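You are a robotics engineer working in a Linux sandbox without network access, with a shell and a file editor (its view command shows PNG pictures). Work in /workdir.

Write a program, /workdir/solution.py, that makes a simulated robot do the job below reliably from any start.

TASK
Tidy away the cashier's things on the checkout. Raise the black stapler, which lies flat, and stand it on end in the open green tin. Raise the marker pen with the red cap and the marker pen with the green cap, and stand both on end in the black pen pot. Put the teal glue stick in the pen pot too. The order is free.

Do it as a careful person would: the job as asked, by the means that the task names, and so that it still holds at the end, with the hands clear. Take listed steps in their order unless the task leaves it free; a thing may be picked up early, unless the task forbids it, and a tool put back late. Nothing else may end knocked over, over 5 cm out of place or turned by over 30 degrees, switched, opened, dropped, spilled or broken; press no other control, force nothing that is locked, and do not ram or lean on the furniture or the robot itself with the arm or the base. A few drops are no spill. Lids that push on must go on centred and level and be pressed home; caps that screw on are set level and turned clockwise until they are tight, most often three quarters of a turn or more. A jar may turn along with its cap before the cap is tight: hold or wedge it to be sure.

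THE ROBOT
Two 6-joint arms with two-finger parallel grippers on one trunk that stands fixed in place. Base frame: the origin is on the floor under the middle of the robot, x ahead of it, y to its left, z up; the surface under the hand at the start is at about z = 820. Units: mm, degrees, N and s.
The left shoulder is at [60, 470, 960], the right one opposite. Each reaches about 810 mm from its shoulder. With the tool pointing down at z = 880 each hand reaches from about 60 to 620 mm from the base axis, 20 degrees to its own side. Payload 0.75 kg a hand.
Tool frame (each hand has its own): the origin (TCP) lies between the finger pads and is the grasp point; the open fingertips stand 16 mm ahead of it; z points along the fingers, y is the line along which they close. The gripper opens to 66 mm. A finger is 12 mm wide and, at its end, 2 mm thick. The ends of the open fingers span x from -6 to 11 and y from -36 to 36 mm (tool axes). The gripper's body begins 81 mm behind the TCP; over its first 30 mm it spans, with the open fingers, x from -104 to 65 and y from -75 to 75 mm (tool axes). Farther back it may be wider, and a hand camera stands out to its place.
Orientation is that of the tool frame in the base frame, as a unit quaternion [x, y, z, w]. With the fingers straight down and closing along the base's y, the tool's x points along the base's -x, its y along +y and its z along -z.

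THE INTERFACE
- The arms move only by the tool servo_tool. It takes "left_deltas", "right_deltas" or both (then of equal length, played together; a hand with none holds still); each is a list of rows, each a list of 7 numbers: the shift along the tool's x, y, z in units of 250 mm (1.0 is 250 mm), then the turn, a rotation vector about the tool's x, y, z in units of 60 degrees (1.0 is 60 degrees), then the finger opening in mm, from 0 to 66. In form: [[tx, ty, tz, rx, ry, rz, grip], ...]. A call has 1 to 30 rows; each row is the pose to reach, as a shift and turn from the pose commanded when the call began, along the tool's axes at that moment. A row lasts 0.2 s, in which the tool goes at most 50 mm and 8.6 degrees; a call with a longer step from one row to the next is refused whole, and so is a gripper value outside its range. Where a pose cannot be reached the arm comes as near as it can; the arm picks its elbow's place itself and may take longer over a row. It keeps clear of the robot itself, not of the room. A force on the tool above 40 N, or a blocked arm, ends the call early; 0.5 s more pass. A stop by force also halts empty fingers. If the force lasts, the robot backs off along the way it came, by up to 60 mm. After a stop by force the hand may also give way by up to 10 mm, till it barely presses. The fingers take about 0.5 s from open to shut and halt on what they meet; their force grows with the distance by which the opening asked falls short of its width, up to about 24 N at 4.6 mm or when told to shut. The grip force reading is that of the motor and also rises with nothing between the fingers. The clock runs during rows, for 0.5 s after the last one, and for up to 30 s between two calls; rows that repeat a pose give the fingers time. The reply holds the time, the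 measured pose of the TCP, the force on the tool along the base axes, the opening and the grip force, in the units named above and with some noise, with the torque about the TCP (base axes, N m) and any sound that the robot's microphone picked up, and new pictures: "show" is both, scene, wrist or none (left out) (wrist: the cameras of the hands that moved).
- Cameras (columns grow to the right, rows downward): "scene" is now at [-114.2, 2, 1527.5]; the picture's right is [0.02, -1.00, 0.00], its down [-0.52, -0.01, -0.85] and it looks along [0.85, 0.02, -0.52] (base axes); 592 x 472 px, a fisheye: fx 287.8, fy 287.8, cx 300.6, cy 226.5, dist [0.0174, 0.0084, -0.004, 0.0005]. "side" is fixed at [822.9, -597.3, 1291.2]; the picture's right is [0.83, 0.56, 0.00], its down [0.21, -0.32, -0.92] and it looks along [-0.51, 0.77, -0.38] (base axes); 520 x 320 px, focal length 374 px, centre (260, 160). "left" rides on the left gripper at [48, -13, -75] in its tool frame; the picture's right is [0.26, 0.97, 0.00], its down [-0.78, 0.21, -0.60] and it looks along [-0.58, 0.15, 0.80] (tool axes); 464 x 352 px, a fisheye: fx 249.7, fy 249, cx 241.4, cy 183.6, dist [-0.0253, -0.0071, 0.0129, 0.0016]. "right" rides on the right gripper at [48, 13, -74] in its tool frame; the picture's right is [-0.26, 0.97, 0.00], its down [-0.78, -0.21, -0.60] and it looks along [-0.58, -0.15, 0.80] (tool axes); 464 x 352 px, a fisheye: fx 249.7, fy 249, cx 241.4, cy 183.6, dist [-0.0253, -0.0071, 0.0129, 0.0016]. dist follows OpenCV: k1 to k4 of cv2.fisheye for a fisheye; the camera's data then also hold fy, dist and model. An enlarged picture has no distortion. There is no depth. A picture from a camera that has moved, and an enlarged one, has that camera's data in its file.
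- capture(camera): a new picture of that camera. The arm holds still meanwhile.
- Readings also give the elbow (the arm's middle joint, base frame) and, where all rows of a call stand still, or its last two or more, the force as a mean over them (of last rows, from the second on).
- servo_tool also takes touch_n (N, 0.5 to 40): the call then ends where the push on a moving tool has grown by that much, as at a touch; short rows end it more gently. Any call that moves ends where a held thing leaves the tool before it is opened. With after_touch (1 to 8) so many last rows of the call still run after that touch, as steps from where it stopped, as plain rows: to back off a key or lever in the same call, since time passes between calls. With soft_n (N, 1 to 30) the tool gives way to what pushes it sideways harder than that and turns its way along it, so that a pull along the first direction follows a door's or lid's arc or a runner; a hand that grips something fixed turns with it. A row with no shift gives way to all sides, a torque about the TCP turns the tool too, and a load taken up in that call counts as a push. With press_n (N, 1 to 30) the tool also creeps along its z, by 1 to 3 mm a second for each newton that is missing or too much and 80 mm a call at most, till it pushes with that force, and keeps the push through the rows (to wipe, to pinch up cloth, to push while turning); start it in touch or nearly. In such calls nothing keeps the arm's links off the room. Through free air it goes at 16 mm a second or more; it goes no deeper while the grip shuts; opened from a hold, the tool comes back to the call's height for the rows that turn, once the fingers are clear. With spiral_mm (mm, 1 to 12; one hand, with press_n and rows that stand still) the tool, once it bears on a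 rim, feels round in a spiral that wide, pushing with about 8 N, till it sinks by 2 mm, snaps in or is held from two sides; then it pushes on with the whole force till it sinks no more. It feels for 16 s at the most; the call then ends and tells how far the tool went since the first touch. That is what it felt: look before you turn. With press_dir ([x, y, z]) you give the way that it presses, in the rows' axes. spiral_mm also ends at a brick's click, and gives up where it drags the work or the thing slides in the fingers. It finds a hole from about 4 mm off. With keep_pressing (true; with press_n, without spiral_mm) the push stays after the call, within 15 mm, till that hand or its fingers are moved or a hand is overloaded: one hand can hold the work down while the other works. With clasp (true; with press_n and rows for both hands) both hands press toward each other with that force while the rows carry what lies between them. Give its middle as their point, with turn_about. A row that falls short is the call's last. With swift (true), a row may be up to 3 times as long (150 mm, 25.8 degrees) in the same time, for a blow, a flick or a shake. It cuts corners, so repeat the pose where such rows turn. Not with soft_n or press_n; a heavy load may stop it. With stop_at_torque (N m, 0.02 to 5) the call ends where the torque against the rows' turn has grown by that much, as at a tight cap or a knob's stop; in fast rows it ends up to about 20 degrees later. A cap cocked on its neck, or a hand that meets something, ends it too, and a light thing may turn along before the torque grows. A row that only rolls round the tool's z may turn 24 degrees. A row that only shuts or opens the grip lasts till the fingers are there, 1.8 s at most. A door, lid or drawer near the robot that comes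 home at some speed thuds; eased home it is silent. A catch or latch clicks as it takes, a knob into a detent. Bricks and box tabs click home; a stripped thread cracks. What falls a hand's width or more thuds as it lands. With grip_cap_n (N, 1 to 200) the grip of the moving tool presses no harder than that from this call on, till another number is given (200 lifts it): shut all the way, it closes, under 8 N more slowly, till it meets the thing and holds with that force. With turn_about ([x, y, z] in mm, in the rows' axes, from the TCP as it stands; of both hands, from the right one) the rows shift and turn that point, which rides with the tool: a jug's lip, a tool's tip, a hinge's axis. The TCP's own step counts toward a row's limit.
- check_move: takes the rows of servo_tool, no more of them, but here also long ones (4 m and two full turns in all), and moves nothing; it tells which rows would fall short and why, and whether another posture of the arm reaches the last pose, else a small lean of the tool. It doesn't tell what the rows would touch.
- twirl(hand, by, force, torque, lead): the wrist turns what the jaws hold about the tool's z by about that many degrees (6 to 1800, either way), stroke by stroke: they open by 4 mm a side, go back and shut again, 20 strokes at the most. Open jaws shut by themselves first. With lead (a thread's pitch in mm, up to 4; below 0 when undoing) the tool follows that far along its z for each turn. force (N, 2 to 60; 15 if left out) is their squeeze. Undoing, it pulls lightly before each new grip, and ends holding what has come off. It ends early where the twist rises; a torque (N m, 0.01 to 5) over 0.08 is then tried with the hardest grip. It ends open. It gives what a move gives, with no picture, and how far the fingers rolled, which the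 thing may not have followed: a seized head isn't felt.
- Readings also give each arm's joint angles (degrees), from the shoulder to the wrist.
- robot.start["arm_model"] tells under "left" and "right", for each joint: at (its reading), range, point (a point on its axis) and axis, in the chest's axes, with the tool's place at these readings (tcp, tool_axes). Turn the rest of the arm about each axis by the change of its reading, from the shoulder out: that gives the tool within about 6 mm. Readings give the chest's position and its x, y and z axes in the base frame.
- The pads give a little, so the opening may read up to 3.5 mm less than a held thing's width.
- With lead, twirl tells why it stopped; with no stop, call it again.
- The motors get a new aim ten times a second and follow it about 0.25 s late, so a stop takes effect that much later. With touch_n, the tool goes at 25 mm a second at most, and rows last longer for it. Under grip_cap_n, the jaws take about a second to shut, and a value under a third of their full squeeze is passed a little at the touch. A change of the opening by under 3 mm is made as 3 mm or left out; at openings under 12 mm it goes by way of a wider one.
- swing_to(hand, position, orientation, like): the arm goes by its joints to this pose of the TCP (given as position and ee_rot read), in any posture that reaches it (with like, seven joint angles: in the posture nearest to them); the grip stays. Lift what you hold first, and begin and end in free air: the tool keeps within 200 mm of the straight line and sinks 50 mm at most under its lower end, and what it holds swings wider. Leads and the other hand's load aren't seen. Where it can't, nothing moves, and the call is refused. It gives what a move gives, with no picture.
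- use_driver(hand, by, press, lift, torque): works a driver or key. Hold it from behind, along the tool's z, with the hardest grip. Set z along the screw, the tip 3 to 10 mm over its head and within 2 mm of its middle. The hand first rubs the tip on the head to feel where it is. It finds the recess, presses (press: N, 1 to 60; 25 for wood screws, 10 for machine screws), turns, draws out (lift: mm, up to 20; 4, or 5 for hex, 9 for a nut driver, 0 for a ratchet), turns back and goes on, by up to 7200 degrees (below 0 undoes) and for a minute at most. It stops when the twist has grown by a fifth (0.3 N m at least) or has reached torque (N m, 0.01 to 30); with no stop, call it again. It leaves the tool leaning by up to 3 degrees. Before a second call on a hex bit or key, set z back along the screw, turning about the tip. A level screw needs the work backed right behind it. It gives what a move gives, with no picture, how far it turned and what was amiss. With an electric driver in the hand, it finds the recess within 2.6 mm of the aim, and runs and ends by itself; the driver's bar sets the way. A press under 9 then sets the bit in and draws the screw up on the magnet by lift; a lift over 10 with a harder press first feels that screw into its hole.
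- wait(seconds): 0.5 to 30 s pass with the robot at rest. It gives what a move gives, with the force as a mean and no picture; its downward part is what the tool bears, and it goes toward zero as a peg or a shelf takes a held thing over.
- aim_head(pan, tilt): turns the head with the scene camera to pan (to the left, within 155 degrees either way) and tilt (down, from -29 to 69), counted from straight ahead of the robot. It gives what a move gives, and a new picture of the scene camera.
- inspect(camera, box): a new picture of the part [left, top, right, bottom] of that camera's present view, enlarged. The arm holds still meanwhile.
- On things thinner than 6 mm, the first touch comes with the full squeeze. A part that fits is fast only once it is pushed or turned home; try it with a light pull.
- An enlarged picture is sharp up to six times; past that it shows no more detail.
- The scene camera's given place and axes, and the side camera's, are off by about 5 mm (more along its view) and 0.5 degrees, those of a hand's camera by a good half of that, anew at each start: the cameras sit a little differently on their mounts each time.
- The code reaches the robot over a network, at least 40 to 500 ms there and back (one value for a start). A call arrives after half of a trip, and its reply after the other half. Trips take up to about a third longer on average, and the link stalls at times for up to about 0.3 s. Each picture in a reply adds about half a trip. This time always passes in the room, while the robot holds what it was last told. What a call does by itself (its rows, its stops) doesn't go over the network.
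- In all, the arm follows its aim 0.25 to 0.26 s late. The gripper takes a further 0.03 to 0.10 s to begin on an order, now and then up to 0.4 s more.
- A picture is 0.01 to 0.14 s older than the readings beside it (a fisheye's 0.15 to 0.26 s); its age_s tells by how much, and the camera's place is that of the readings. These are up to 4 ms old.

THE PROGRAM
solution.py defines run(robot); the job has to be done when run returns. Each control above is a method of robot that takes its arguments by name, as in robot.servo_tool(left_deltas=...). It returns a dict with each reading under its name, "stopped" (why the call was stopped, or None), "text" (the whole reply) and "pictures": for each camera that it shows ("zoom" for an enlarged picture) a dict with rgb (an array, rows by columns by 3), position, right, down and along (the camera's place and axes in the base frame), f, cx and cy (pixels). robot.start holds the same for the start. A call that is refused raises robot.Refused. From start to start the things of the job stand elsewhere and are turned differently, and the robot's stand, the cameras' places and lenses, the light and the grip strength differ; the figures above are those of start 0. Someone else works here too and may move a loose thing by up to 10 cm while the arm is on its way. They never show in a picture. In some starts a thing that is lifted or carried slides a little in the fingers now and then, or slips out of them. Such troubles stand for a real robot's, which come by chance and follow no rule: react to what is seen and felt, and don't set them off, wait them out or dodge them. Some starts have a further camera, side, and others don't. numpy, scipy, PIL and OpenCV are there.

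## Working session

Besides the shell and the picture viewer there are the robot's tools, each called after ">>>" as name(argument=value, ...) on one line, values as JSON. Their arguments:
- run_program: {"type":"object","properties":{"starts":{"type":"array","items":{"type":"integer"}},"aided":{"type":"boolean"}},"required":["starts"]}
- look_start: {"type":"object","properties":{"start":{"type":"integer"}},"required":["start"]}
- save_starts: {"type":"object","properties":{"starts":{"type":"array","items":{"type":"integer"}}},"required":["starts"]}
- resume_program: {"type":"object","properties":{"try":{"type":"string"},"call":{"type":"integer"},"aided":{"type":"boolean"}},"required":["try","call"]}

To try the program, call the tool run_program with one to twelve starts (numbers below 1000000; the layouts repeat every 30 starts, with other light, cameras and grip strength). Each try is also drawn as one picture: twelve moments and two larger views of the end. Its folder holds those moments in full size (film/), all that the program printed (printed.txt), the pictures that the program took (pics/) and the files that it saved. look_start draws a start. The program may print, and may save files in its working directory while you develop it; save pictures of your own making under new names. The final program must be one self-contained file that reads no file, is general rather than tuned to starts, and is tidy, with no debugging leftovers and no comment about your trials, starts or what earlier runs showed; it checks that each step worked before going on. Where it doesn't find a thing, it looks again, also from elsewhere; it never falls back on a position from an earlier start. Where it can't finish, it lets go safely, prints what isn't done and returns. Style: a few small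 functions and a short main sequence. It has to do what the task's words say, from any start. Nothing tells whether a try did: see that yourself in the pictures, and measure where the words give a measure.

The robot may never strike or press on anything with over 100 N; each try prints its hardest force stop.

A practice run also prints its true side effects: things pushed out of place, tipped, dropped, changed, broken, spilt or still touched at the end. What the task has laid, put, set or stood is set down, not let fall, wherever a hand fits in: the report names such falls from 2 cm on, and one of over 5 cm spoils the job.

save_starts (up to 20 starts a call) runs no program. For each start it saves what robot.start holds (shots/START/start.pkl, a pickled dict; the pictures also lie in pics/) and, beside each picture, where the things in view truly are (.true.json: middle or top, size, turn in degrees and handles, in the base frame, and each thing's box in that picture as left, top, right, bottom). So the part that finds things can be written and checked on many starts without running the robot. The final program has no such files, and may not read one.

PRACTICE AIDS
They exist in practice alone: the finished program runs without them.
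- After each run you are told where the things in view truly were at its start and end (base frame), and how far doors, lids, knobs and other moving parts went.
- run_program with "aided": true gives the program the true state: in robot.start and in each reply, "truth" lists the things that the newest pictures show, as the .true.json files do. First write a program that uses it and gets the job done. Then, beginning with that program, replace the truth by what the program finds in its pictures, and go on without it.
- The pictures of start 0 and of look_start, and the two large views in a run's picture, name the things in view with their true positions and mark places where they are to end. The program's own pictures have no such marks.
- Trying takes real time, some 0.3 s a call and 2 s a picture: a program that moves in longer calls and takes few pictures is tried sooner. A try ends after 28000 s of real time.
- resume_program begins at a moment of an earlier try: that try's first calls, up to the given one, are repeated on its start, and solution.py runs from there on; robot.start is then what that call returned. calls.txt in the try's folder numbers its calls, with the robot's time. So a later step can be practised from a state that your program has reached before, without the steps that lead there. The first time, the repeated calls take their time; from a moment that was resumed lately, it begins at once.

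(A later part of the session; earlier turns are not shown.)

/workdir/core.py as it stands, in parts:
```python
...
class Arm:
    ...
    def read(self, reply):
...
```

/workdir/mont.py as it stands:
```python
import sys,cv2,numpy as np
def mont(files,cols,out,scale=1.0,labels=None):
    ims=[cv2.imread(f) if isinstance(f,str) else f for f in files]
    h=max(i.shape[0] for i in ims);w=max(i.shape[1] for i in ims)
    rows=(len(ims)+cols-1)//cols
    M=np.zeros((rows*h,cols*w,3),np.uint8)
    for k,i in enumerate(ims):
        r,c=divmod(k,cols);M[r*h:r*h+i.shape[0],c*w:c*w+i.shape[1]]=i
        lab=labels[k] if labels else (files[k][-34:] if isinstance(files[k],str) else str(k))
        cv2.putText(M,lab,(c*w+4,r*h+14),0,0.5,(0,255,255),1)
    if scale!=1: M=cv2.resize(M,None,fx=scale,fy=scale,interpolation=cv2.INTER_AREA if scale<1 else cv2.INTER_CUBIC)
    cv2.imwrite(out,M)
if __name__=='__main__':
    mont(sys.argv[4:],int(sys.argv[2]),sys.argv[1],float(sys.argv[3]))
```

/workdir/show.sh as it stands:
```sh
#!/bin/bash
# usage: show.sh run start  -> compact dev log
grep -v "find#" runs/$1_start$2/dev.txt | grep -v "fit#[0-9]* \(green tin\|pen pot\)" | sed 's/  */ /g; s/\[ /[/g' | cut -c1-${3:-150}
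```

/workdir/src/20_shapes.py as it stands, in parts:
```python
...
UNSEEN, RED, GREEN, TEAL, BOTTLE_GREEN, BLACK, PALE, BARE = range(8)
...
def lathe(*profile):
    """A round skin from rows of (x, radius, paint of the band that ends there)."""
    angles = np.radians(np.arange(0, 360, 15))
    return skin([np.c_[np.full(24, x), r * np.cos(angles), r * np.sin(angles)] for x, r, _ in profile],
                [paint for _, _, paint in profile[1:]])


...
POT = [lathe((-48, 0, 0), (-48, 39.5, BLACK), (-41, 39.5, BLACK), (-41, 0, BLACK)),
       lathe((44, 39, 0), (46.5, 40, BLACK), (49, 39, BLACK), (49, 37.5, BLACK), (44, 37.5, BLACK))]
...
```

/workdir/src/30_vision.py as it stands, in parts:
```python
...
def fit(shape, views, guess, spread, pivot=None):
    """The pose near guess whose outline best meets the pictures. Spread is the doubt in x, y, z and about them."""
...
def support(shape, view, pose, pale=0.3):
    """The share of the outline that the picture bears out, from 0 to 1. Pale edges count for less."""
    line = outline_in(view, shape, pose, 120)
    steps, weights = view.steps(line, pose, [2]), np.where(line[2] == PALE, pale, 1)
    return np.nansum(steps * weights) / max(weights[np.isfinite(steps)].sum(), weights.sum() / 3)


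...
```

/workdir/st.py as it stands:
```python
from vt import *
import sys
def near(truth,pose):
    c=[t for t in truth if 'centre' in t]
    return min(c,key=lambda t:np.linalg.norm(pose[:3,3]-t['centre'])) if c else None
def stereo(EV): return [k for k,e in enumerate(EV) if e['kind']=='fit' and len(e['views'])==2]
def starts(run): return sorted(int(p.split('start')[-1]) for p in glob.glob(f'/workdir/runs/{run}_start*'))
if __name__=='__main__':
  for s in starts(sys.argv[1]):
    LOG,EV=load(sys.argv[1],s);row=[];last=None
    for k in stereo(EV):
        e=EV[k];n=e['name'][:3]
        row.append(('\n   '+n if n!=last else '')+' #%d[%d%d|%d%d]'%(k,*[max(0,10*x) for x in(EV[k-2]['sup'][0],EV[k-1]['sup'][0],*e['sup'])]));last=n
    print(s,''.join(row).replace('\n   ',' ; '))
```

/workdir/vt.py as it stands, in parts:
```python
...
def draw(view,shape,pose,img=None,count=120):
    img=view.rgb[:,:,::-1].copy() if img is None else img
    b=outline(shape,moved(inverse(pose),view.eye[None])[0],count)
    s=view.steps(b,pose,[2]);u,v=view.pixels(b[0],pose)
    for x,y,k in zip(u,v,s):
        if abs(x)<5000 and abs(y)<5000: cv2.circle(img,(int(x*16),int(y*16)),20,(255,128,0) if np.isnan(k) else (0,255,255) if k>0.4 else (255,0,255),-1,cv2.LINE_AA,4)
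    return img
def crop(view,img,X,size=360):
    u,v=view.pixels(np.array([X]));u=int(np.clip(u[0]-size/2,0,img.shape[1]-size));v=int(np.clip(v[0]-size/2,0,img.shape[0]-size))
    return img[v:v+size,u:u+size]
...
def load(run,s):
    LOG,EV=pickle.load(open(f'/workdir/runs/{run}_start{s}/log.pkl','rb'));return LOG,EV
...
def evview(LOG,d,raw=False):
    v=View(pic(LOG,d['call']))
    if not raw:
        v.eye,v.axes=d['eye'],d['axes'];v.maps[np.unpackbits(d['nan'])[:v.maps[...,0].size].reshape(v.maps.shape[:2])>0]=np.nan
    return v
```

```bash
cd /workdir; ./show.sh 016 22 150 | grep -v "settle . n 1 .*w \(60\|54\|48\)" | head -120
```

```text
 5.0 c16 PLAN#12 stapler left cost 29.5 e+1 s38 t0 A [0. 324. -1.] 2.2s
 27.9 c19 fit#13 stapler d [-16. -21.3 5.7] rot [-2.7 3.3 0.2] sup [0.84] err [-5.7 -7.6 19.7] tilt 0 yaw 106.0
 29.9 c21 fit#14 stapler d [3. 3.1 -5.4] rot [1.5 -1.5 1.7] sup [0.87] err [-2.7 -4.4 14.3] tilt 0 yaw 106.0
 37.3 c28 grip l 0 w 29.8 f 29.8
 48.8 c34 fit#17 stapler d [8.3 5.3 4.1] rot [4.1 -0.3 0.3] sup [0.77, 0.62] err [2.8 18.7 3. ] tilt 88 yaw -97.0
 52.7 c36 settle l n 2 goal [611.4 -59.4 1075.2] err [-0.6 -0.1 -0.4] rot 0.2 e2 -3.42 F [22.5, -14.8, -12.2] w 30.1
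 52.7 c38 fit#20 stapler d [-7.8 -1.7 7.7] rot [-0.7 -3.7 -0.9] sup [0.93, 0.47] err [-4.4 18.6 8.3] tilt 91 yaw 113.0
 59.8 c43 settle l n 5 goal [620.6 -58.3 1067.5] err [0.8 0.8 -5. ] rot 0.6 e2 -3.07 F [2.2, -1.0, -8.5] w 30.1
 59.8 c45 fit#23 stapler d [0.2 1.7 -4.7] rot [0. 1.6 1.8] sup [0.79, 0.58] err [-4.4 18.9 6.3] tilt 87 yaw -7.0
 66.0 c49 settle l n 4 goal [619.4 -59.6 1048.2] err [0.6 0.2 -2.3] rot 0.4 e2 -2.88 F [-0.8, 0.8, -8.6] w 30.1
 66.0 c51 fit#26 stapler d [3.6 -1.7 1. ] rot [0.6 0.3 -1.1] sup [0.94, 0.5] err [-0.3 18. 4.7] tilt 88 yaw 4.0
 69.1 c53 STOP stopped in row 2 (left hand): the force on the tool passed its limit at 40 N (the readings are from after the stop); the commanded pose
 69.1 c53 SETBACK stopped in row 2 (left hand): the force on the tool passed its limit at 40 N (the readings are from after the stop)
 70.5 c54 STOP stopped in row 4 (left hand): the force on the tool passed its limit at 40 N (the readings are from after the stop); the commanded pose
 70.5 c54 SETBACK stopped in row 4 (left hand): the force on the tool passed its limit at 40 N (the readings are from after the stop)
 71.8 c55 STOP stopped in row 4 (left hand): the force on the tool passed its limit at 40 N (the readings are from after the stop); the commanded pose
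 71.8 c55 SETBACK stopped in row 4 (left hand): the force on the tool passed its limit at 40 N (the readings are from after the stop)
 73.2 c56 STOP stopped in row 4 (left hand): the force on the tool passed its limit at 40 N (the readings are from after the stop); the commanded pose
 73.2 c56 SETBACK stopped in row 4 (left hand): the force on the tool passed its limit at 40 N (the readings are from after the stop)
 74.7 c57 grip l 66 w 65.9 f 0.1
 89.7 c76 inside#38 stapler x [0.6 0.2 -10. ] sup 0.50 err [-7.5 32.4 -0.2] tilt 98 yaw 92.0
 89.7 c79 SETBACK it or its container is not to be seen
 89.7 c91 inside#53 stapler x [-1.3 1.4 9.8] sup 0.47 err [8.3 22.7 0.2] tilt 98 yaw 92.0
 89.7 c94 PLAN#58 glue stick right cost 5.1 e+1 s36 t63 A [90. 72. -1.] 3.2s
 155.7 c96 fit#59 glue stick d [-12.4 -1.9 -10.9] rot [-2.3 -0.7 1.1] sup [0.82] err [-0.1 2.5 -10.4] tilt 0 yaw 169.0
 157.7 c98 fit#60 glue stick d [-0.8 2.6 0.4] rot [-1. -0.8 -0.4] sup [0.79] err [-0.9 5.1 -10. ] tilt 0 yaw 169.0
 164.8 c105 grip r 0 w 23.7 f 30.2
 172.5 c110 fit#63 glue stick d [7. 5.1 14. ] rot [1.4 0.6 3.1] sup [0.57, 0.81] err [8.9 8.4 3.4] tilt 6 yaw -178.0
 172.5 c110 SETBACK the glue stick cannot go in as it is held
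 180.5 c113 settle r n 1 goal [466.4 -348. 897.1] err [0.1 -1. 0.1] rot 0.2 e2 0.15 F [2.7, 0.2, 7.4] w 23.7
 181.4 c114 settle r n 1 goal [466.4 -348. 892.1] err [1.8 -0.4 2.3] rot 0.6 e2 0.44 F [-1.4, -1.0, 9.7] w 23.7
 182.2 c115 settle r n 1 goal [466.4 -348. 889.1] err [2.3 -0.1 5.4] rot 0.9 e2 0.97 BEAR F [1.6, -1.8, 16.4] w 23.7
 183.6 c116 grip r 54 w 53.8 f 0.0
 198.4 c135 inside#74 stapler x [0.7 0.2 -10. ] sup 0.49 err [-7.5 32.2 -0.1] tilt 98 yaw 92.0
 198.4 c138 PLAN#79 glue stick right cost 5.9 e+1 s36 t63 A [75. 72. -1.] 3.0s
 234.4 c140 fit#80 glue stick d [-12.9 -0.3 -8.9] rot [1.6 -0.3 -1. ] sup [0.83] err [-0.2 3.9 -8.4] tilt 0 yaw 166.0
 236.4 c141 settle r n 1 goal [453.9 -375.8 940. ] err [0.7 -1.1 0.1] rot 0.4 e2 -0.12 F [3.5, -1.2, 8.0] w 53.8
 236.4 c142 fit#81 glue stick d [-0.3 3.9 0.7] rot [0.3 -0.3 0.2] sup [0.86] err [-0.5 7.9 -7.7] tilt 0 yaw 166.0
 238.1 c143 settle r n 1 goal [464.1 -351.6 921.2] err [-0.7 -0.4 -0.5] rot 0.3 e2 0.03 F [-14.9, -3.4, 0.4] w 53.8
 239.2 c144 settle r n 1 goal [467.2 -346.5 911.3] err [1.4 2.4 0.7] rot 0.5 e2 -0.16 F [-7.2, 0.1, 2.8] w 53.8
 240.2 c145 settle r n 1 goal [467.2 -346.5 906.3] err [0.1 1.4 0.3] rot 0.3 e2 -0.10 F [3.6, 1.1, 6.8] w 53.8
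 241.0 c146 settle r n 1 goal [467.2 -346.5 903.3] err [-0.3 -0.5 -0.8] rot 0.4 e2 0.01 F [2.9, -0.4, 6.7] w 53.8
 241.8 c147 settle r n 1 goal [467.2 -346.5 900.3] err [-0.2 0.5 0.6] rot 0.2 e2 0.13 F [2.4, 0.9, 7.2] w 53.8
 242.6 c148 settle r n 1 goal [467.2 -346.5 897.3] err [1.3 -1. 0.3] rot 0.4 e2 0.07 F [2.9, 0.2, 6.5] w 53.8
 244.0 c149 grip r 0 w 23.7 f 29.3
 252.0 c154 fit#84 glue stick d [5.5 4.4 13. ] rot [1.8 4. -1.3] sup [0.57, 0.7] err [8.6 8.5 3.5] tilt 6 yaw 178.0
 252.0 c154 SETBACK the glue stick cannot go in as it is held
 258.3 c156 settle r n 1 goal [472.6 -355.9 897.8] err [-0.1 -0.4 0.5] rot 0.6 e2 0.02 F [3.5, 0.9, 5.7] w 23.0
 259.2 c157 settle r n 1 goal [472.6 -355.9 892.8] err [1.9 0.5 5. ] rot 0.6 e2 0.49 BEAR F [3.5, -1.4, 14.6] w 23.0
 260.6 c158 grip r 54 w 54.1 f 0.1
 275.1 c177 inside#95 stapler x [-0.7 1.5 9.9] sup 0.48 err [5.3 22. 0.1] tilt 98 yaw 92.0
 275.1 c180 PLAN#100 red marker right cost 4.1 e+1 s47 t14 A [120. 96. -1.] 3.4s
 314.0 c183 fit#101 red marker d [-9.6 3.1 3.6] rot [-1.5 -1.4 6.7] sup [0.79] err [5.9 9.2 3.6] tilt 0 yaw 116.0
 316.0 c185 fit#102 red marker d [-0.1 -2.8 -0.4] rot [-1.1 -0.7 0.3] sup [0.81] err [5.8 6.3 3.2] tilt 0 yaw 116.0
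 323.3 c192 grip r 0 w 0.0 f 22.8
 324.7 c193 grip r 48 w 46.4 f 0.0
 324.7 c193 SETBACK the fingers missed it
 333.2 c208 inside#113 stapler x [0.9 0.2 -10. ] sup 0.46 err [-6.3 32.8 0. ] tilt 98 yaw 92.0
 333.2 c211 PLAN#118 red marker right cost 6.9 e+1 s47 t14 A [135. 108. -1.] 3.8s
 368.9 c214 fit#119 red marker d [-7.6 -3.7 5. ] rot [-3.6 -1. 5.6] sup [0.78] err [7.2 3. 6. ] tilt 36 yaw 112.0
 371.1 c215 settle r n 1 goal [592. -207.6 890.6] err [-0.2 0.6 1.4] rot 0.4 e2 0.11 F [-12.5, -6.9, 2.3] w 47.7
 371.1 c216 fit#120 red marker d [-0.6 3.2 -0.9] rot [-0.7 -0.2 0.9] sup [0.77] err [6.5 6.2 5.1] tilt 36 yaw 112.0
 372.5 c217 settle r n 1 goal [612.3 -199.4 869.4] err [-0.6 0.4 1.8] rot 0.2 e2 0.25 F [-13.0, -6.0, 3.3] w 47.7
 373.4 c218 settle r n 1 goal [618.5 -198.4 859.8] err [-0.3 0.4 -0.6] rot 0.3 e2 0.29 F [-19.8, -10.2, 3.4] w 47.7
 374.2 c219 settle r n 1 goal [618.5 -198.4 854.8] err [1.4 0.6 0.5] rot 0.4 e2 0.16 F [-20.2, -11.9, 2.1] w 47.7
 375.0 c220 settle r n 1 goal [618.5 -198.4 851.8] err [0.7 -0.1 -0.5] rot 0.1 e2 0.08 F [5.3, 2.9, 6.5] w 47.7
 375.8 c221 settle r n 1 goal [618.5 -198.4 848.8] err [0.7 -0.7 0.8] rot 0.2 e2 0.17 F [4.8, 3.1, 6.3] w 47.7
 376.7 c222 settle r n 1 goal [618.5 -198.4 845.8] err [0.9 -0.9 2.7] rot 0.4 e2 0.44 F [0.5, -0.5, 9.5] w 47.7
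 378.1 c223 grip r 0 w 15.0 f 29.9
 384.8 c225 STOP stopped in row 18 (right hand): the held thing left the tool; the commanded pose is now the measured one
 384.8 c225 SETBACK stopped in row 18 (right hand): the held thing left the tool
 386.6 c226 grip r 66 w 65.9 f 0.2
 393.2 c241 inside#131 stapler x [-0.4 1.3 9.9] sup 0.49 err [3.7 22.4 0. ] tilt 98 yaw 92.0
 393.2 c246 PLAN#138 green marker left cost 2.0 e+1 s47 t21 B [90. 276. -1.] 3.9s
 433.2 c249 fit#139 green marker d [-12.7 -26. 5.2] rot [-2. -1.1 2.9] sup [0.85] err [3.2 -5.6 5.2] tilt 0 yaw 97.0
 436.1 c251 settle l n 2 goal [563.5 325. 892.9] err [-0.1 -3.7 0.5] rot 0.3 e2 0.54 F [0.0, -0.6, 4.7] w 48.0
 436.1 c252 fit#140 green marker d [-2.2 5.3 -0.5] rot [-0. -0.1 0. ] sup [0.83] err [1. -0.2 4.7] tilt 0 yaw 97.0
 438.2 c254 settle l n 2 goal [563.9 340.7 868. ] err [-0.4 -0.1 -0.5] rot 0.3 e2 0.53 F [-1.1, -0.3, 4.6] w 48.0
 443.7 c260 grip l 0 w 18.9 f 29.5
 446.1 c261 STOP stopped in row 6 (left hand): the held thing left the tool; the commanded pose is now the measured one
 446.1 c261 SETBACK stopped in row 6 (left hand): the held thing left the tool
 448.1 c262 grip l 66 w 65.6 f 0.1
 455.5 c277 inside#151 stapler x [0.4 0.2 -10. ] sup 0.48 err [-9. 32.5 -0. ] tilt 98 yaw 92.0
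 455.5 c280 PLAN#156 green marker left cost 2.4 e+1 s47 t28 A [90. 276. -1.] 4.7s
 498.7 c283 fit#157 green marker d [-7.5 -28.4 4.5] rot [0.8 0. 2.2] sup [0.6] err [9.1 -8.4 4.5] tilt 0 yaw 98.0
 501.0 c284 settle l n 1 goal [572.4 355.9 892.2] err [-0.1 0.7 0.7] rot 0.2 e2 0.04 F [3.6, 0.9, 6.2] w 47.7
 501.0 c285 fit#158 green marker d [-3.1 3.8 -0.6] rot [-0.5 -0.3 0.3] sup [0.63] err [6. -4.6 4. ] tilt 0 yaw 98.0
 502.4 c286 settle l n 1 goal [569.3 345. 867.5] err [0.6 1.3 1.3] rot 0.5 e2 -0.08 F [4.5, 1.4, 5.1] w 47.7
 503.4 c287 settle l n 1 goal [570. 340.4 856.9] err [-0.3 -0.6 -0.6] rot 0.2 e2 0.13 F [4.1, 0.4, 5.9] w 47.7
 504.4 c288 settle l n 1 goal [570. 340.4 851.9] err [-0.3 -1. -0.8] rot 0.2 e2 0.20 F [3.6, -0.9, 5.8] w 47.7
 505.2 c289 settle l n 1 goal [570. 340.4 848.9] err [-0.7 -1.7 -1.1] rot 0.4 e2 0.06 F [-17.0, 1.3, 3.1] w 47.7
 506.0 c290 settle l n 1 goal [570. 340.4 845.9] err [0.5 0.1 1.1] rot 0.3 e2 0.19 F [-18.1, 1.1, 2.6] w 47.7
 507.0 c291 settle l n 1 goal [570. 340.4 842.9] err [0.3 1.4 0.3] rot 0.5 e2 0.39 F [-6.7, -0.1, 6.3] w 47.4
 508.4 c292 grip l 0 w 18.9 f 30.0
 519.4 c298 fit#161 green marker d [6.8 9.9 -7.4] rot [4.9 0.6 7.7] sup [0.62, 0.72] err [12.6 9.9 -0.2] tilt 88 yaw -74.0
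 521.6 c299 settle l n 1 goal [463.5 -52.9 1088.8] err [-0.1 1.3 -0.7] rot 0.3 e2 0.24 F [-14.6, 14.7, -3.9] w 18.9
 521.6 c301 fit#164 green marker d [-2. -1.6 1.1] rot [0.6 -1.7 3. ] sup [0.57, 0.7] err [10.8 9.5 -1.1] tilt 92 yaw 44.0
 523.8 c302 settle l n 1 goal [467.5 -51.4 1049.6] err [-0. 0.1 -0.2] rot 0.2 e2 0.08 F [0.3, -1.7, 5.4] w 18.6
 523.8 c304 SETBACK the pen pot is out of sight
 533.2 c307 settle l n 1 goal [587.7 369.5 846.5] err [-0.1 0.9 -0.2] rot 0.4 e2 0.04 F [3.8, 0.5, 4.9] w 17.9
 534.0 c308 settle l n 1 goal [587.7 369.5 841.5] err [0.5 0.4 3.6] rot 0.3 e2 0.43 F [4.4, 1.2, 8.7] w 17.9
 534.8 c309 settle l n 1 goal [587.7 369.5 838.5] err [1.3 0.4 6.4] rot 0.7 e2 1.08 BEAR F [-1.4, 1.6, 12.4] w 17.9
 536.2 c310 grip l 48 w 47.4 f 0.0
 551.1 c316 END
```

```bash
cd /workdir; echo $PYTHONPATH; python3 st.py 016; ./show.sh 016 6 150 | sed -n 22,50p
```

```text
0  ; sta #17[65|67] #20[55|65] ; glu #33[47|53] #36[36|53] ; red #62[46|65] #65[46|65] ; gre #80[47|60] #95[47|61]
1  ; sta #35[77|67] #38[77|67] #41[66|56] #44[66|66] ; glu #57[57|76] #60[47|76] ; red #74[57|77] #77[56|77] #80[56|77] ; gre #95[53|76] #98[43|63]
2  ; sta #17[77|76] #20[67|66] #23[66|67] ; glu #36[46|35] #49[47|33] #52[47|42] ; red #65[46|76] #68[47|75] #71[46|66] ; gre #85[46|78] #88[45|64]
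6  ; sta #17[77|67] #20[66|86] #23[66|76] ; glu #36[35|86] #39[46|88] #42[46|88]
9  ; sta #17[76|74] #29[76|66] ; glu #41[57|86] #44[46|87] ; red #57[66|78] #60[66|68] #63[55|68] ; gre #88[55|51]
10  ; sta #17[54|86] #20[64|96] #23[55|86] ; glu #36[55|77] #49[55|67] ; red #62[55|76] #65[55|76]
11  ; sta #17[86|67] #20[86|67] #23[76|67] ; glu #36[48|37] #39[58|37] #42[47|36] ; red #56[56|78] #59[56|78] #62[57|78] #65[56|78] ; gre #80[44|80] #95[45|70]
12  ; glu #40[36|55] #43[46|56] #46[45|56] ; red #59[35|67] #62[35|78] #65[35|77] ; gre #79[46|75] #82[46|44]
19  ; sta #26[57|34] #29[47|45] #32[57|35] ; glu #45[56|63] #48[55|22] #61[56|77] #64[45|77] ; red #78[56|65] #81[56|77] #84[55|75] ; gre #99[54|50] #114[44|50]
22  ; sta #17[57|76] #20[66|94] #23[66|75] #26[65|95] ; glu #63[36|58] #84[37|56] ; gre #161[35|67] #164[35|57]
 73.2 c52 settle l n 1 goal [608.7 26.7 960.3] err [0.3 0.5 -1. ] rot 0.3 e2 -0.10 F [-7.6, 6.4, 3.0] w 32.9
 74.1 c53 settle l n 1 goal [608.7 26.7 957.3] err [0.4 0.2 2. ] rot 0.4 e2 -0.04 F [5.2, -5.7, 7.2] w 32.9
 75.5 c54 grip l 43 w 43.0 f 0.5
 91.9 c64 inside#26 stapler x [2.3 -1.7 -9.6] sup 0.34 err [-27.5 -10.4 0. ] tilt 85 yaw -175.0
 91.9 c67 PLAN#31 glue stick right cost 1.1 e+1 s36 t84 A [105. 108. -1.] 5.2s
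 108.6 c69 fit#32 glue stick d [-5. 8.3 -7.6] rot [2. 1.6 -2. ] sup [0.98] err [-3. 3.7 -7.1] tilt 0 yaw -175.0
 111.0 c70 settle r n 1 goal [393.3 -350.7 948.1] err [1. -0.2 1.1] rot 0.3 e2 0.07 F [2.3, -0.4, 6.9] w 54.0
 111.0 c71 fit#33 glue stick d [2. -3.3 -0.8] rot [-0.8 -0.1 0.2] sup [0.75] err [-1. 0.3 -7.8] tilt 0 yaw -175.0
 112.5 c72 settle r n 1 goal [393.7 -350. 920.7] err [-0.5 -0.6 0.9] rot 0.2 e2 0.17 F [2.3, 0.3, 5.9] w 54.0
 113.6 c73 settle r n 1 goal [392.9 -348.2 909.4] err [0.1 0. 0.2] rot 0.2 e2 0.09 F [2.4, 0.5, 6.9] w 54.0
 114.4 c74 settle r n 1 goal [392.9 -348.2 904.4] err [0.6 0.6 -0.1] rot 0.3 e2 0.07 F [2.7, -0.8, 6.5] w 54.0
 115.2 c75 settle r n 1 goal [392.9 -348.2 901.4] err [-0.4 0.1 -1.3] rot 0.3 e2 -0.07 F [1.9, -1.0, 6.1] w 54.0
 116.2 c76 settle r n 1 goal [392.9 -348.2 898.4] err [-0. 0.5 -0.8] rot 0.2 e2 -0.24 F [0.3, 1.6, 6.0] w 54.0
 117.0 c77 settle r n 1 goal [392.9 -348.2 895.4] err [1. 0.5 0.8] rot 0.4 e2 -0.20 F [2.3, -0.1, 6.5] w 54.0
 118.9 c78 grip r 0 w 21.8 f 32.7
 128.7 c84 fit#36 glue stick d [0.4 5.7 -15.6] rot [-6. -0.8 -0.6] sup [0.87, 0.69] err [2.1 -0.9 0.6] tilt 2 yaw -178.0
 131.7 c85 settle r n 1 goal [334.1 -88.9 1064. ] err [-0.4 -0.2 -0.3] rot 0.4 e2 -2.13 F [13.4, 15.3, 6.9] w 19.0
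 131.7 c87 fit#39 glue stick d [-7.4 1.8 4.3] rot [-0.1 -0.9 1.6] sup [0.82, 0.81] err [-3.6 0.1 4.2] tilt 5 yaw 159.0
 134.3 c88 settle r n 1 goal [336.5 -90.7 1021.6] err [0.3 -0.9 0.4] rot 0.3 e2 0.12 F [1.2, 1.4, 6.3] w 19.0
 134.3 c90 fit#42 glue stick d [3. -1.2 -2.6] rot [0.7 0.8 3.4] sup [0.82, 0.83] err [-1.3 -0.4 2. ] tilt 5 yaw 157.0
 136.4 c91 settle r n 1 goal [331.7 -88.5 1024.5] err [0.5 0.4 -1.5] rot 0.2 e2 -2.25 F [12.4, 15.2, 5.2] w 19.0
 138.2 c92 settle r n 1 goal [331.7 -88.5 996.5] err [-0.1 0.6 0.1] rot 0.4 e2 -0.03 F [2.5, 2.0, 6.6] w 19.0
 140.1 c93 settle r n 1 goal [334.1 -79.3 931.5] err [-1.4 -0.5 -0.5] rot 0.2 e2 0.19 F [2.5, 1.6, 6.5] w 0.0
 141.0 c94 STOP stopped in row 1 (right hand): the held thing left the tool; the commanded pose is now the measured one
 141.0 c94 SETBACK stopped in row 1 (right hand): the held thing left the tool
 143.4 c95 grip r 66 w 64.6 f 0.1
 157.8 c107 inside#47 stapler x [-0.2 -0. -10. ] sup 0.38 err [-36.3 22.5 -0.2] tilt 85 yaw -175.0
 157.8 c114 SETBACK it or its container is not to be seen
 157.8 c119 inside#59 stapler x [2.2 0.2 -9.8] sup 0.38 err [-24.1 22.9 -0.2] tilt 85 yaw -175.0
```

```bash
cd /workdir; ./show.sh 016 10 140 | grep -A14 "PLAN.*marker" | head -64
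```

```text
 202.1 c147 PLAN#57 red marker right cost 0.5 e+1 s47 t14 A [75. 96. -1.] 4.6s
 216.8 c149 fit#58 red marker d [3.1 -13.6 -4.7] rot [-2.3 3.2 0.6] sup [0.77] err [-4.8 -5.9 -4.7] tilt 0 yaw -152.0
 219.0 c150 settle r n 1 goal [420.9 -198.4 885.6] err [-1. 0.4 -1. ] rot 0.5 e2 -0.15 F [1.4, 1.4, 6.4] w 48.3
 219.0 c151 fit#59 red marker d [2.4 -4.1 0. ] rot [0.1 -0.2 -0.2] sup [0.77] err [-2.4 -10.1 -4.7] tilt 0 yaw -152.0
 220.3 c152 settle r n 1 goal [430.9 -201.9 860.6] err [-1.2 -1. -0.5] rot 0.5 e2 -0.04 F [-0.3, 2.6, 6.2] w 48.3
 221.1 c153 settle r n 1 goal [432.7 -201. 849.2] err [0.2 -0.1 -0.6] rot 0.3 e2 -0.02 F [-0.1, 0.1, 5.3] w 48.3
 221.8 c154 settle r n 1 goal [432.7 -201. 844.2] err [0.2 -0.2 -0.6] rot 0.2 e2 0.02 F [2.7, 1.7, 5.9] w 48.3
 222.6 c155 settle r n 1 goal [432.7 -201. 841.2] err [-0. -0.3 -1. ] rot 0.2 e2 -0.13 F [-1.0, -0.1, 4.8] w 48.3
 223.3 c156 settle r n 1 goal [432.7 -201. 838.2] err [0.5 0.3 -0.5] rot 0.1 e2 -0.11 F [0.3, 2.1, 4.9] w 48.3
 224.1 c157 settle r n 1 goal [432.7 -201. 835.2] err [0.6 0.3 1.2] rot 0.1 e2 -0.08 F [-2.6, -0.2, 7.2] w 48.3
 225.4 c158 grip r 0 w 19.1 f 26.2
 234.5 c164 fit#62 red marker d [-9.9 8.7 -11.9] rot [2.4 0.1 1. ] sup [0.75, 0.7] err [-8.9 6.5 -0.6] tilt 88 yaw 59.0
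 236.8 c165 settle r n 1 goal [446.9 -46.2 1057.7] err [1.6 -1.3 -1.9] rot 0.5 e2 -2.44 F [17.0, 7.3, -1.5] w 18.9
 236.8 c167 fit#65 red marker d [1.2 0.5 1.4] rot [0.5 -0. -6.8] sup [0.75, 0.62] err [-7.4 8. -0.3] tilt 85 yaw 102.0
 238.8 c168 settle r n 1 goal [447.5 -44.9 1056.4] err [0.9 0.1 -0.8] rot 0.5 e2 0.08 F [-15.3, -7.5, -2.9] w 18.9
--
 262.2 c189 PLAN#74 green marker left cost 7.3 e-1 s47 t35 A [225. 144. -1.] 2.4s
 276.1 c192 fit#75 green marker d [2.9 -9.4 -4.3] rot [0.1 -0.3 -3.1] sup [0.63] err [-2.9 -3.5 -4.3] tilt 0 yaw -97.0
 278.2 c193 settle l n 1 goal [344. 422.1 880.6] err [0.2 0.5 0. ] rot 0.4 e2 0.05 F [2.4, 1.5, 6.3] w 48.1
 278.2 c194 fit#76 green marker d [-0.6 -2.5 -0.2] rot [0.2 0. 0.1] sup [0.57] err [-3.5 -6. -4.5] tilt 0 yaw -97.0
 279.5 c195 settle l n 1 goal [339.2 398.1 860.6] err [0.8 -0. -0.2] rot 0.5 e2 -0.15 F [3.3, 1.6, 5.9] w 48.1
 280.5 c196 settle l n 1 goal [338.2 392.3 850.7] err [-0.1 -1.3 -1.1] rot 0.3 e2 -0.19 F [2.2, 2.5, 6.5] w 48.1
 281.2 c197 settle l n 1 goal [338.2 392.3 845.7] err [-1.4 -1. -1.1] rot 0.5 e2 -0.05 F [2.1, 1.5, 7.1] w 48.1
 282.0 c198 settle l n 1 goal [338.2 392.3 842.7] err [-0.5 -0.4 -0.7] rot 0.1 e2 -0.04 F [0.5, -1.1, 7.2] w 48.1
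 282.8 c199 settle l n 1 goal [338.2 392.3 839.7] err [0. 0. -0.2] rot 0.2 e2 0.07 F [0.5, -0.9, 6.1] w 48.1
 283.5 c200 settle l n 1 goal [338.2 392.3 836.7] err [0.6 0.4 1.7] rot 0.3 e2 0.36 F [-4.8, 1.4, 14.0] w 47.2
 284.9 c201 grip l 0 w 15.8 f 25.8
 287.1 c202 STOP stopped in row 5 (left hand): the held thing left the tool; the commanded pose is now the measured one
 287.1 c202 SETBACK stopped in row 5 (left hand): the held thing left the tool
 289.0 c203 grip l 66 w 65.9 f 0.1
 295.5 c210 inside#79 stapler x [1.1 0.3 -9.9] sup 0.47 err [-15.3 17.3 1. ] tilt 93 yaw 146.0
--
 295.5 c213 PLAN#85 green marker left cost 7.4 e-1 s47 t35 A [240. 144. -1.] 1.5s
 308.7 c216 fit#86 green marker d [2.6 -11.8 -5.5] rot [-0.3 -0.5 -3.6] sup [0.5] err [-3. -4.9 -6.5] tilt 36 yaw -98.0
 310.8 c217 settle l n 1 goal [352.4 428.9 880.3] err [0.6 0.6 -1. ] rot 0.2 e2 -0.30 F [0.9, 2.5, 6.1] w 48.1
 310.8 c218 fit#87 green marker d [0.7 -2.9 0.1] rot [-0.4 -0.1 0.2] sup [0.51] err [-2.2 -7.8 -6.4] tilt 36 yaw -98.0
 312.1 c219 settle l n 1 goal [353.8 403.3 861.2] err [0.6 1.2 -0.7] rot 0.4 e2 -0.27 F [1.3, 2.2, 5.7] w 48.1
 313.0 c220 settle l n 1 goal [354. 397.3 851.4] err [-0.6 -0.1 -2.1] rot 0.2 e2 -0.08 F [3.0, 2.3, 6.3] w 48.1
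 313.8 c221 settle l n 1 goal [354. 397.3 846.4] err [-0.8 -0.4 -1.9] rot 0.4 e2 -0.23 F [-3.7, 1.3, 5.0] w 48.1
 314.6 c222 settle l n 1 goal [354. 397.3 843.4] err [-1.2 -0.9 -1.6] rot 0.4 e2 -0.32 F [-5.2, -1.7, 2.9] w 48.1
 315.3 c223 settle l n 1 goal [354. 397.3 840.4] err [-0.4 -1. 1.1] rot 0.2 e2 -0.22 F [-3.2, 1.9, 10.4] w 48.7
 316.1 c224 settle l n 1 goal [354. 397.3 837.4] err [-0.1 -0.8 4. ] rot 0.3 e2 0.62 BEAR F [-5.4, 3.0, 20.1] w 48.9
 317.0 c225 STOP stopped in row 1 (left hand): the force on the tool passed its limit at 53 N (the readings are from after the stop); the co
 317.0 c225 SETBACK stopped in row 1 (left hand): the force on the tool passed its limit at 53 N (the readings are from after the stop)
 321.4 c227 settle l n 1 goal [347.5 413.7 847.8] err [0.1 2. 4.3] rot 1.3 e2 0.76 BEAR F [2.2, 1.7, 8.0] w 15.3
 323.1 c228 grip l 48 w 48.3 f 0.1
 331.7 c236 inside#90 stapler x [-2.5 0.1 9.7] sup 0.47 err [-20.6 2.8 0.9] tilt 93 yaw 146.0
```

```bash
cd /workdir; cat > q.py <<'E'
from vt import *
import sys
ims=[];lab=[]
for s,k in ((6,36),(6,42),(11,36)):
    LOG,EV=load('016',s);e=EV[k]
    for d in e['views']:
        v=evview(LOG,d);pose=e['pose']
        n=int(150*v.lens[0,0]/np.linalg.norm(pose[:3,3]-v.eye))
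        ims.append(cv2.resize(crop(v,cv2.convertScaleAbs(v.rgb[:,:,::-1],alpha=1.4),pose[:3,3]+25*Z,n),(400,400),interpolation=cv2.INTER_CUBIC));lab.append('%s #%d'%(s,k))
mont([ims[i] for i in (0,2,4,1,3,5)],3,'view/a.png',1,[lab[i] for i in (0,2,4,1,3,5)])
E
python3 q.py
```

```text
(no output)
```

View /workdir/view/a.png

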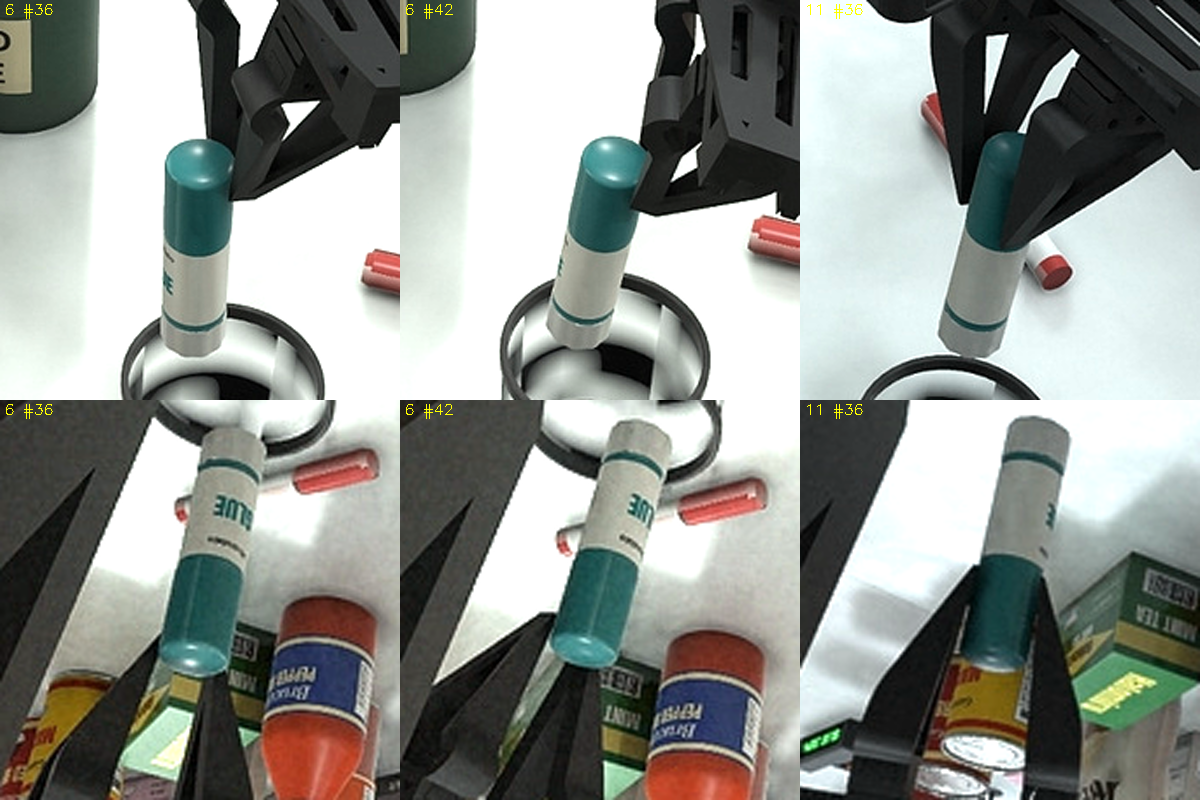

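```bash
cd /workdir; cat > gr.py <<'E'
from vt import *
from st import starts
import sys,re
run=sys.argv[1];rows=[]
for s in starts(run):
    LOG,EV=load(run,s);L=open(f'runs/{run}_start{s}/dev.txt').read().split('\n');plan=None
    for i,l in enumerate(L):
        if 'PLAN' in l: plan=re.search(r'PLAN#\d+ (\w+).* (left|right) cost (\S+) (\S+ \S+ \S+ \S)',l).groups()
        m=re.search(r' c(\d+)\s+grip . 0 w (\S+)',l)
        if m:
            c=int(m.group(1));r=LOG[c-1]['r'];h=plan[1];R=Rotation.from_quat(r[h+'_ee_rot']).as_matrix()
            ws=[]
            for e in LOG[c:]:
                if h+'_deltas' in e['kw']:
                    if e['kw'][h+'_deltas'][0][6]>0: break
                    ws.append(e['r'][h+'_gripper_width'])
            rows.append('%s %s %2d %s roll %3.0f Fz %4.1f->%4.1f w %s then %s'%(plan[0][:3],plan[3],s,h[0],np.degrees(np.arcsin(R[2,1])),LOG[c-2]['r'].get(h+'_wrist_force',[0,0,0])[2],r[h+'_wrist_force'][2],m.group(2),(ws[0],ws[-1]) if ws else ''))
print('\n'.join(sorted(rows)))
E
python3 gr.py 016
```

```text
glu e+1 s36 t56 A  2 r roll   0 Fz  6.7-> 5.3 w 23.0 then (23.0, 23.0)
glu e+1 s36 t56 A 10 r roll  -0 Fz  5.6-> 5.0 w 23.7 then (23.5, 23.3)
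glu e+1 s36 t56 A 10 r roll  -0 Fz  5.6-> 5.6 w 23.3 then (23.3, 23.3)
glu e+1 s36 t56 B  0 r roll  -0 Fz  6.1-> 5.7 w 23.2 then (23.2, 23.2)
glu e+1 s36 t63 A 22 r roll   0 Fz  6.5-> 6.7 w 23.7 then (23.7, 23.0)
glu e+1 s36 t63 A 22 r roll   0 Fz  8.9-> 7.3 w 23.7 then (23.7, 23.7)
glu e+1 s36 t77 B  2 r roll  -0 Fz  6.3-> 9.7 w 23.0 then (23.0, 23.0)
glu e+1 s36 t77 B 11 r roll  -0 Fz  2.6-> 4.0 w 23.2 then (23.5, 23.2)
glu e+1 s36 t77 B 12 r roll   0 Fz  6.7->11.2 w 23.4 then (23.2, 23.2)
glu e+1 s36 t77 B 19 r roll  -0 Fz  3.4-> 3.3 w 23.2 then (23.2, 23.2)
glu e+1 s36 t77 B 19 r roll  -0 Fz  6.0-> 3.3 w 23.6 then (23.2, 23.2)
glu e+1 s36 t84 A  1 r roll  -0 Fz  5.6-> 1.8 w 23.8 then (23.8, 23.8)
glu e+1 s36 t84 A  6 r roll   0 Fz  6.5-> 6.7 w 21.8 then (19.0, 0.0)
glu e+1 s36 t84 A  9 r roll   0 Fz -2.9-> 1.0 w 22.6 then (22.4, 22.1)
gre e+1 s47 t14 A 11 l roll -16 Fz  5.0-> 3.0 w 16.7 then (16.7, 16.7)
gre e+1 s47 t14 B  0 l roll  -7 Fz 17.8->11.3 w 19.2 then (19.2, 19.2)
gre e+1 s47 t14 B  1 l roll  -8 Fz 11.8-> 8.0 w 19.4 then (19.4, 19.0)
gre e+1 s47 t21 A  9 l roll  -7 Fz 23.9->16.6 w 18.7 then (18.5, 16.6)
gre e+1 s47 t21 A 11 l roll -16 Fz  5.2-> 3.1 w 17.2 then (17.2, 16.7)
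gre e+1 s47 t21 B  0 l roll  -7 Fz 16.8->11.2 w 16.8 then (16.8, 16.8)
gre e+1 s47 t21 B 22 l roll  -8 Fz  5.7-> 7.0 w 18.9 then (0.0, 0.0)
gre e+1 s47 t28 A 22 l roll   0 Fz  6.3-> 5.5 w 18.9 then (18.9, 17.9)
gre e+1 s47 t28 B 12 l roll   7 Fz 20.5->15.1 w 18.8 then (18.6, 18.4)
gre e-1 s47 t21 A  2 r roll -25 Fz 14.9-> 6.4 w 15.4 then (15.4, 15.4)
gre e-1 s47 t21 A 19 l roll   7 Fz 19.6->12.6 w 15.8 then (15.5, 15.5)
gre e-1 s47 t21 A 19 l roll  -0 Fz  6.9-> 7.5 w 15.5 then (15.5, 15.5)
gre e-1 s47 t35 A 10 l roll   1 Fz 14.0-> 9.9 w 15.8 then (0.0, 0.0)
red e+1 s47 t0 B  0 r roll  32 Fz 17.1-> 8.5 w 16.8 then (16.8, 16.8)
red e+1 s47 t14 A  2 r roll -16 Fz  8.3-> 5.1 w 18.2 then (18.2, 18.2)
red e+1 s47 t14 A 10 r roll   0 Fz  7.2->11.5 w 19.1 then (19.1, 18.9)
red e+1 s47 t14 A 22 r roll  32 Fz  8.8-> 8.5 w 0.0 then 
red e+1 s47 t14 A 22 r roll  32 Fz  9.5-> 5.6 w 15.0 then (15.0, 0.0)
red e+1 s47 t28 A  0 r roll   7 Fz 18.7->12.8 w 16.8 then (16.8, 16.8)
red e-1 s47 t0 B  9 r roll   8 Fz 10.6-> 7.5 w 15.6 then (15.6, 15.6)
red e-1 s47 t21 A  1 r roll  -0 Fz 12.5-> 8.7 w 16.0 then (15.6, 15.6)
red e-1 s47 t21 A 11 r roll  -7 Fz 22.4->11.4 w 15.5 then (15.5, 15.5)
red e-1 s47 t21 A 19 r roll -16 Fz 11.4-> 5.8 w 15.5 then (15.5, 15.5)
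red e-1 s47 t35 A 12 r roll  16 Fz 14.0-> 6.8 w 15.6 then (15.6, 15.4)
sta e+1 s20 t0 B 12 l roll  -0 Fz  5.1-> 7.7 w 30.1 then (30.1, 30.1)
sta e+1 s20 t14 A 11 l roll  -0 Fz  5.1-> 6.2 w 32.9 then (32.8, 32.9)
sta e+1 s20 t21 A  2 r roll   0 Fz  2.9->10.4 w 31.0 then (31.0, 31.4)
sta e+1 s20 t28 A  9 l roll   0 Fz  5.1-> 2.2 w 30.9 then (30.9, 31.5)
sta e+1 s20 t28 A  9 l roll  -0 Fz  5.9-> 5.9 w 30.9 then (30.9, 31.2)
sta e+1 s20 t28 A 19 l roll  -0 Fz  5.0-> 4.7 w 31.3 then (31.3, 31.3)
sta e+1 s20 t42 A  1 r roll   0 Fz  4.9-> 4.1 w 30.3 then (30.3, 30.6)
sta e+1 s20 t7 A  1 r roll   0 Fz  7.2-> 4.7 w 30.9 then (30.9, 31.3)
sta e+1 s38 t0 A 22 l roll   0 Fz  4.8-> 4.4 w 29.8 then (29.8, 30.1)
sta e+1 s38 t35 B 10 r roll  -0 Fz  4.2-> 2.5 w 31.1 then (31.1, 31.1)
sta e-1 s20 t14 A  0 l roll   0 Fz  6.5-> 9.8 w 29.2 then (29.6, 29.6)
sta e-1 s20 t35 B 19 r roll   0 Fz  3.2-> 3.0 w 33.8 then (33.8, 33.8)
sta e-1 s29 t21 A  6 l roll  -0 Fz  3.9-> 5.9 w 30.4 then (32.8, 32.9)
```

```bash
cd /workdir; cat > q.py <<'E'
from vt import *
from st import *
ims=[];lab=[];rows=[]
for s in starts('016'):
    LOG,EV=load('016',s)
    c=[(e['sup'][0],k) for k,e in enumerate(EV) if e['kind']=='find' and e['name']=='pen pot' and near(e['truth'],e['pose']) and np.linalg.norm(e['centre']-near(e['truth'],e['pose'])['centre'])<40]
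    su,k=min(c);e=EV[k];v=evview(LOG,e['views'][0]);pose=e['pose']
    n=int(190*v.lens[0,0]/np.linalg.norm(pose[:3,3]-v.eye))
    ims.append(cv2.resize(crop(v,draw(v,POT,pose),e['centre'],n),(280,280),interpolation=cv2.INTER_AREA));lab.append('%s #%d %.2f'%(s,k,su))
    print(s,v.rgb.shape,v.lens[0,0]/np.linalg.norm(pose[:3,3]-v.eye))
mont(ims,5,'view/a.png',1,lab)
E
python3 q.py
```

```text
0 (592, 592, 3) 1.445703204956085
1 (592, 592, 3) 1.374601317444901
2 (592, 592, 3) 1.3684032247132745
6 (592, 592, 3) 1.46235933000526
9 (592, 592, 3) 1.3517963460688986
10 (592, 592, 3) 1.3790776080689398
11 (592, 592, 3) 1.3174914580980914
12 (592, 592, 3) 1.3160692759282417
19 (592, 592, 3) 1.334838190681695
22 (592, 592, 3) 1.397830076969868
```

View /workdir/view/a.png

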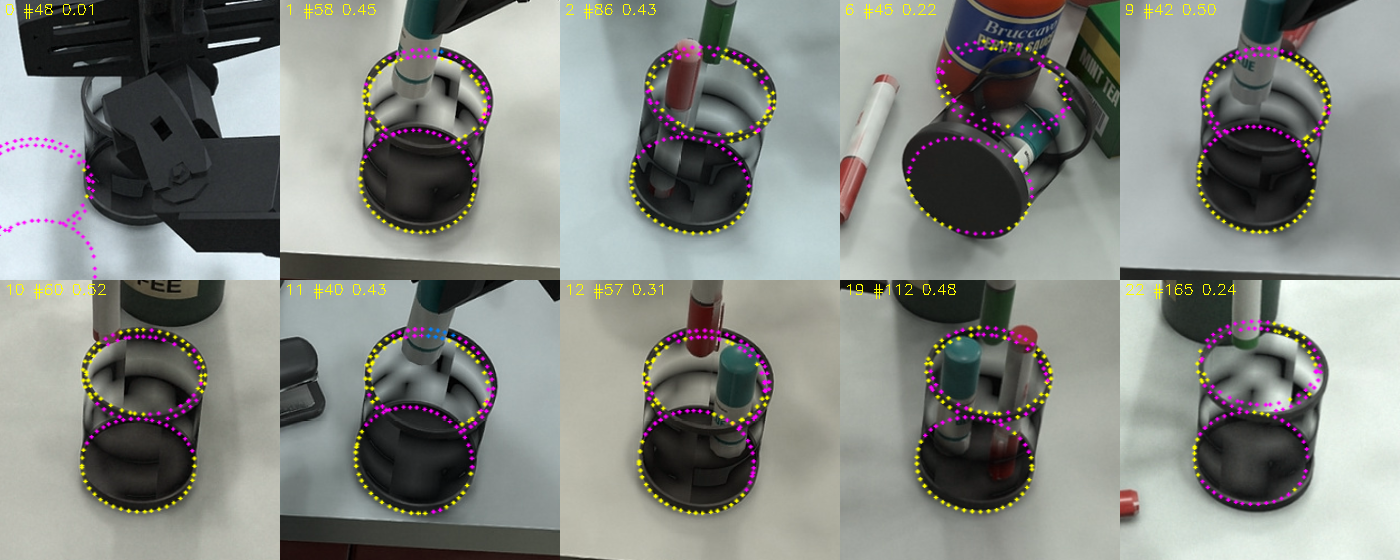

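```bash
cd /workdir; cat > q.py <<'E'
from vt import *
import collections
D=collections.defaultdict(lambda:collections.defaultdict(set))
for s in range(40):
    for f in glob.glob(f'/workdir/shots/{s}/pics/*.true.json'):
        for t in json.load(open(f))['things']:
            if t['name'] in('pen pot','coffee tin','glue stick','marker pen','stapler','pot of pens','grounds tin'): D[t['name']][tuple(t.get('size',[]))].add(s)
for n in D: print(n,{k:(len(v) if len(v)>8 else sorted(v)) for k,v in D[n].items()})
from st import *
# best rim radius / height per start
def pot(r,rb,top,w=2.5,h=5):
    return [lathe((-48,0,0),(-48,rb,BLACK),(-41,rb,BLACK),(-41,0,BLACK)),lathe((top-h,r-1,0),(top-h/2,r,BLACK),(top,r-1,BLACK),(top,r-w,BLACK),(top-h,r-w,BLACK))]
for s in starts('016'):
    LOG,EV=load('016',s)
    e=max([e for e in EV[:12] if e['kind']=='find' and e['name']=='pen pot'],key=lambda e:e['sup'][0]);v=evview(LOG,e['views'][0])
    res=[]
    for r,rb,top in product((40,41,42),(39.5,40.5),(47,49,51)):
        sh=pot(r,rb,top,3);p=fit(sh,[v],e['pose'],[2,2,.2,.2,.2,1]);res.append((round(support(sh,v,p),2),r,rb,top))
    print(s,'%.2f'%e['sup'][0],[tuple(map(float,x)) for x in sorted(res)[::-1][:3]])
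E
python3 q.py
```

```text
stapler {(150.0, 38.0, 32.0): 40}
marker pen {(135.0, 20.0, 18.0): 40}
pot of pens {(55.0, 55.0): 40}
glue stick {(25.0, 24.0, 97.0): 40}
pen pot {(80.0, 80.0, 98.0): 40}
coffee tin {(90.0, 90.0, 110.0): 34}
grounds tin {(63.0, 63.0): 12}
0 0.50 [(0.56, 42.0, 40.5, 49.0), (0.56, 42.0, 40.5, 47.0), (0.56, 41.0, 40.5, 51.0)]
1 0.59 [(0.8, 41.0, 40.5, 47.0), (0.77, 42.0, 40.5, 47.0), (0.76, 41.0, 40.5, 49.0)]
2 0.53 [(0.65, 42.0, 40.5, 47.0), (0.65, 41.0, 40.5, 49.0), (0.63, 42.0, 40.5, 49.0)]
6 0.49 [(0.8, 42.0, 40.5, 47.0), (0.77, 41.0, 40.5, 47.0), (0.75, 42.0, 40.5, 49.0)]
9 0.65 [(0.78, 41.0, 40.5, 47.0), (0.73, 41.0, 40.5, 49.0), (0.72, 42.0, 40.5, 47.0)]
10 0.62 [(0.69, 41.0, 40.5, 47.0), (0.66, 41.0, 40.5, 49.0), (0.64, 42.0, 40.5, 47.0)]
11 0.54 [(0.78, 42.0, 40.5, 47.0), (0.76, 41.0, 40.5, 47.0), (0.75, 41.0, 40.5, 49.0)]
12 0.49 [(0.79, 42.0, 40.5, 47.0), (0.78, 42.0, 40.5, 49.0), (0.78, 41.0, 40.5, 47.0)]
19 0.58 [(0.66, 41.0, 40.5, 47.0), (0.64, 41.0, 40.5, 49.0), (0.64, 40.0, 40.5, 47.0)]
22 0.35 [(0.57, 42.0, 40.5, 51.0), (0.57, 42.0, 40.5, 49.0), (0.56, 42.0, 40.5, 47.0)]
```

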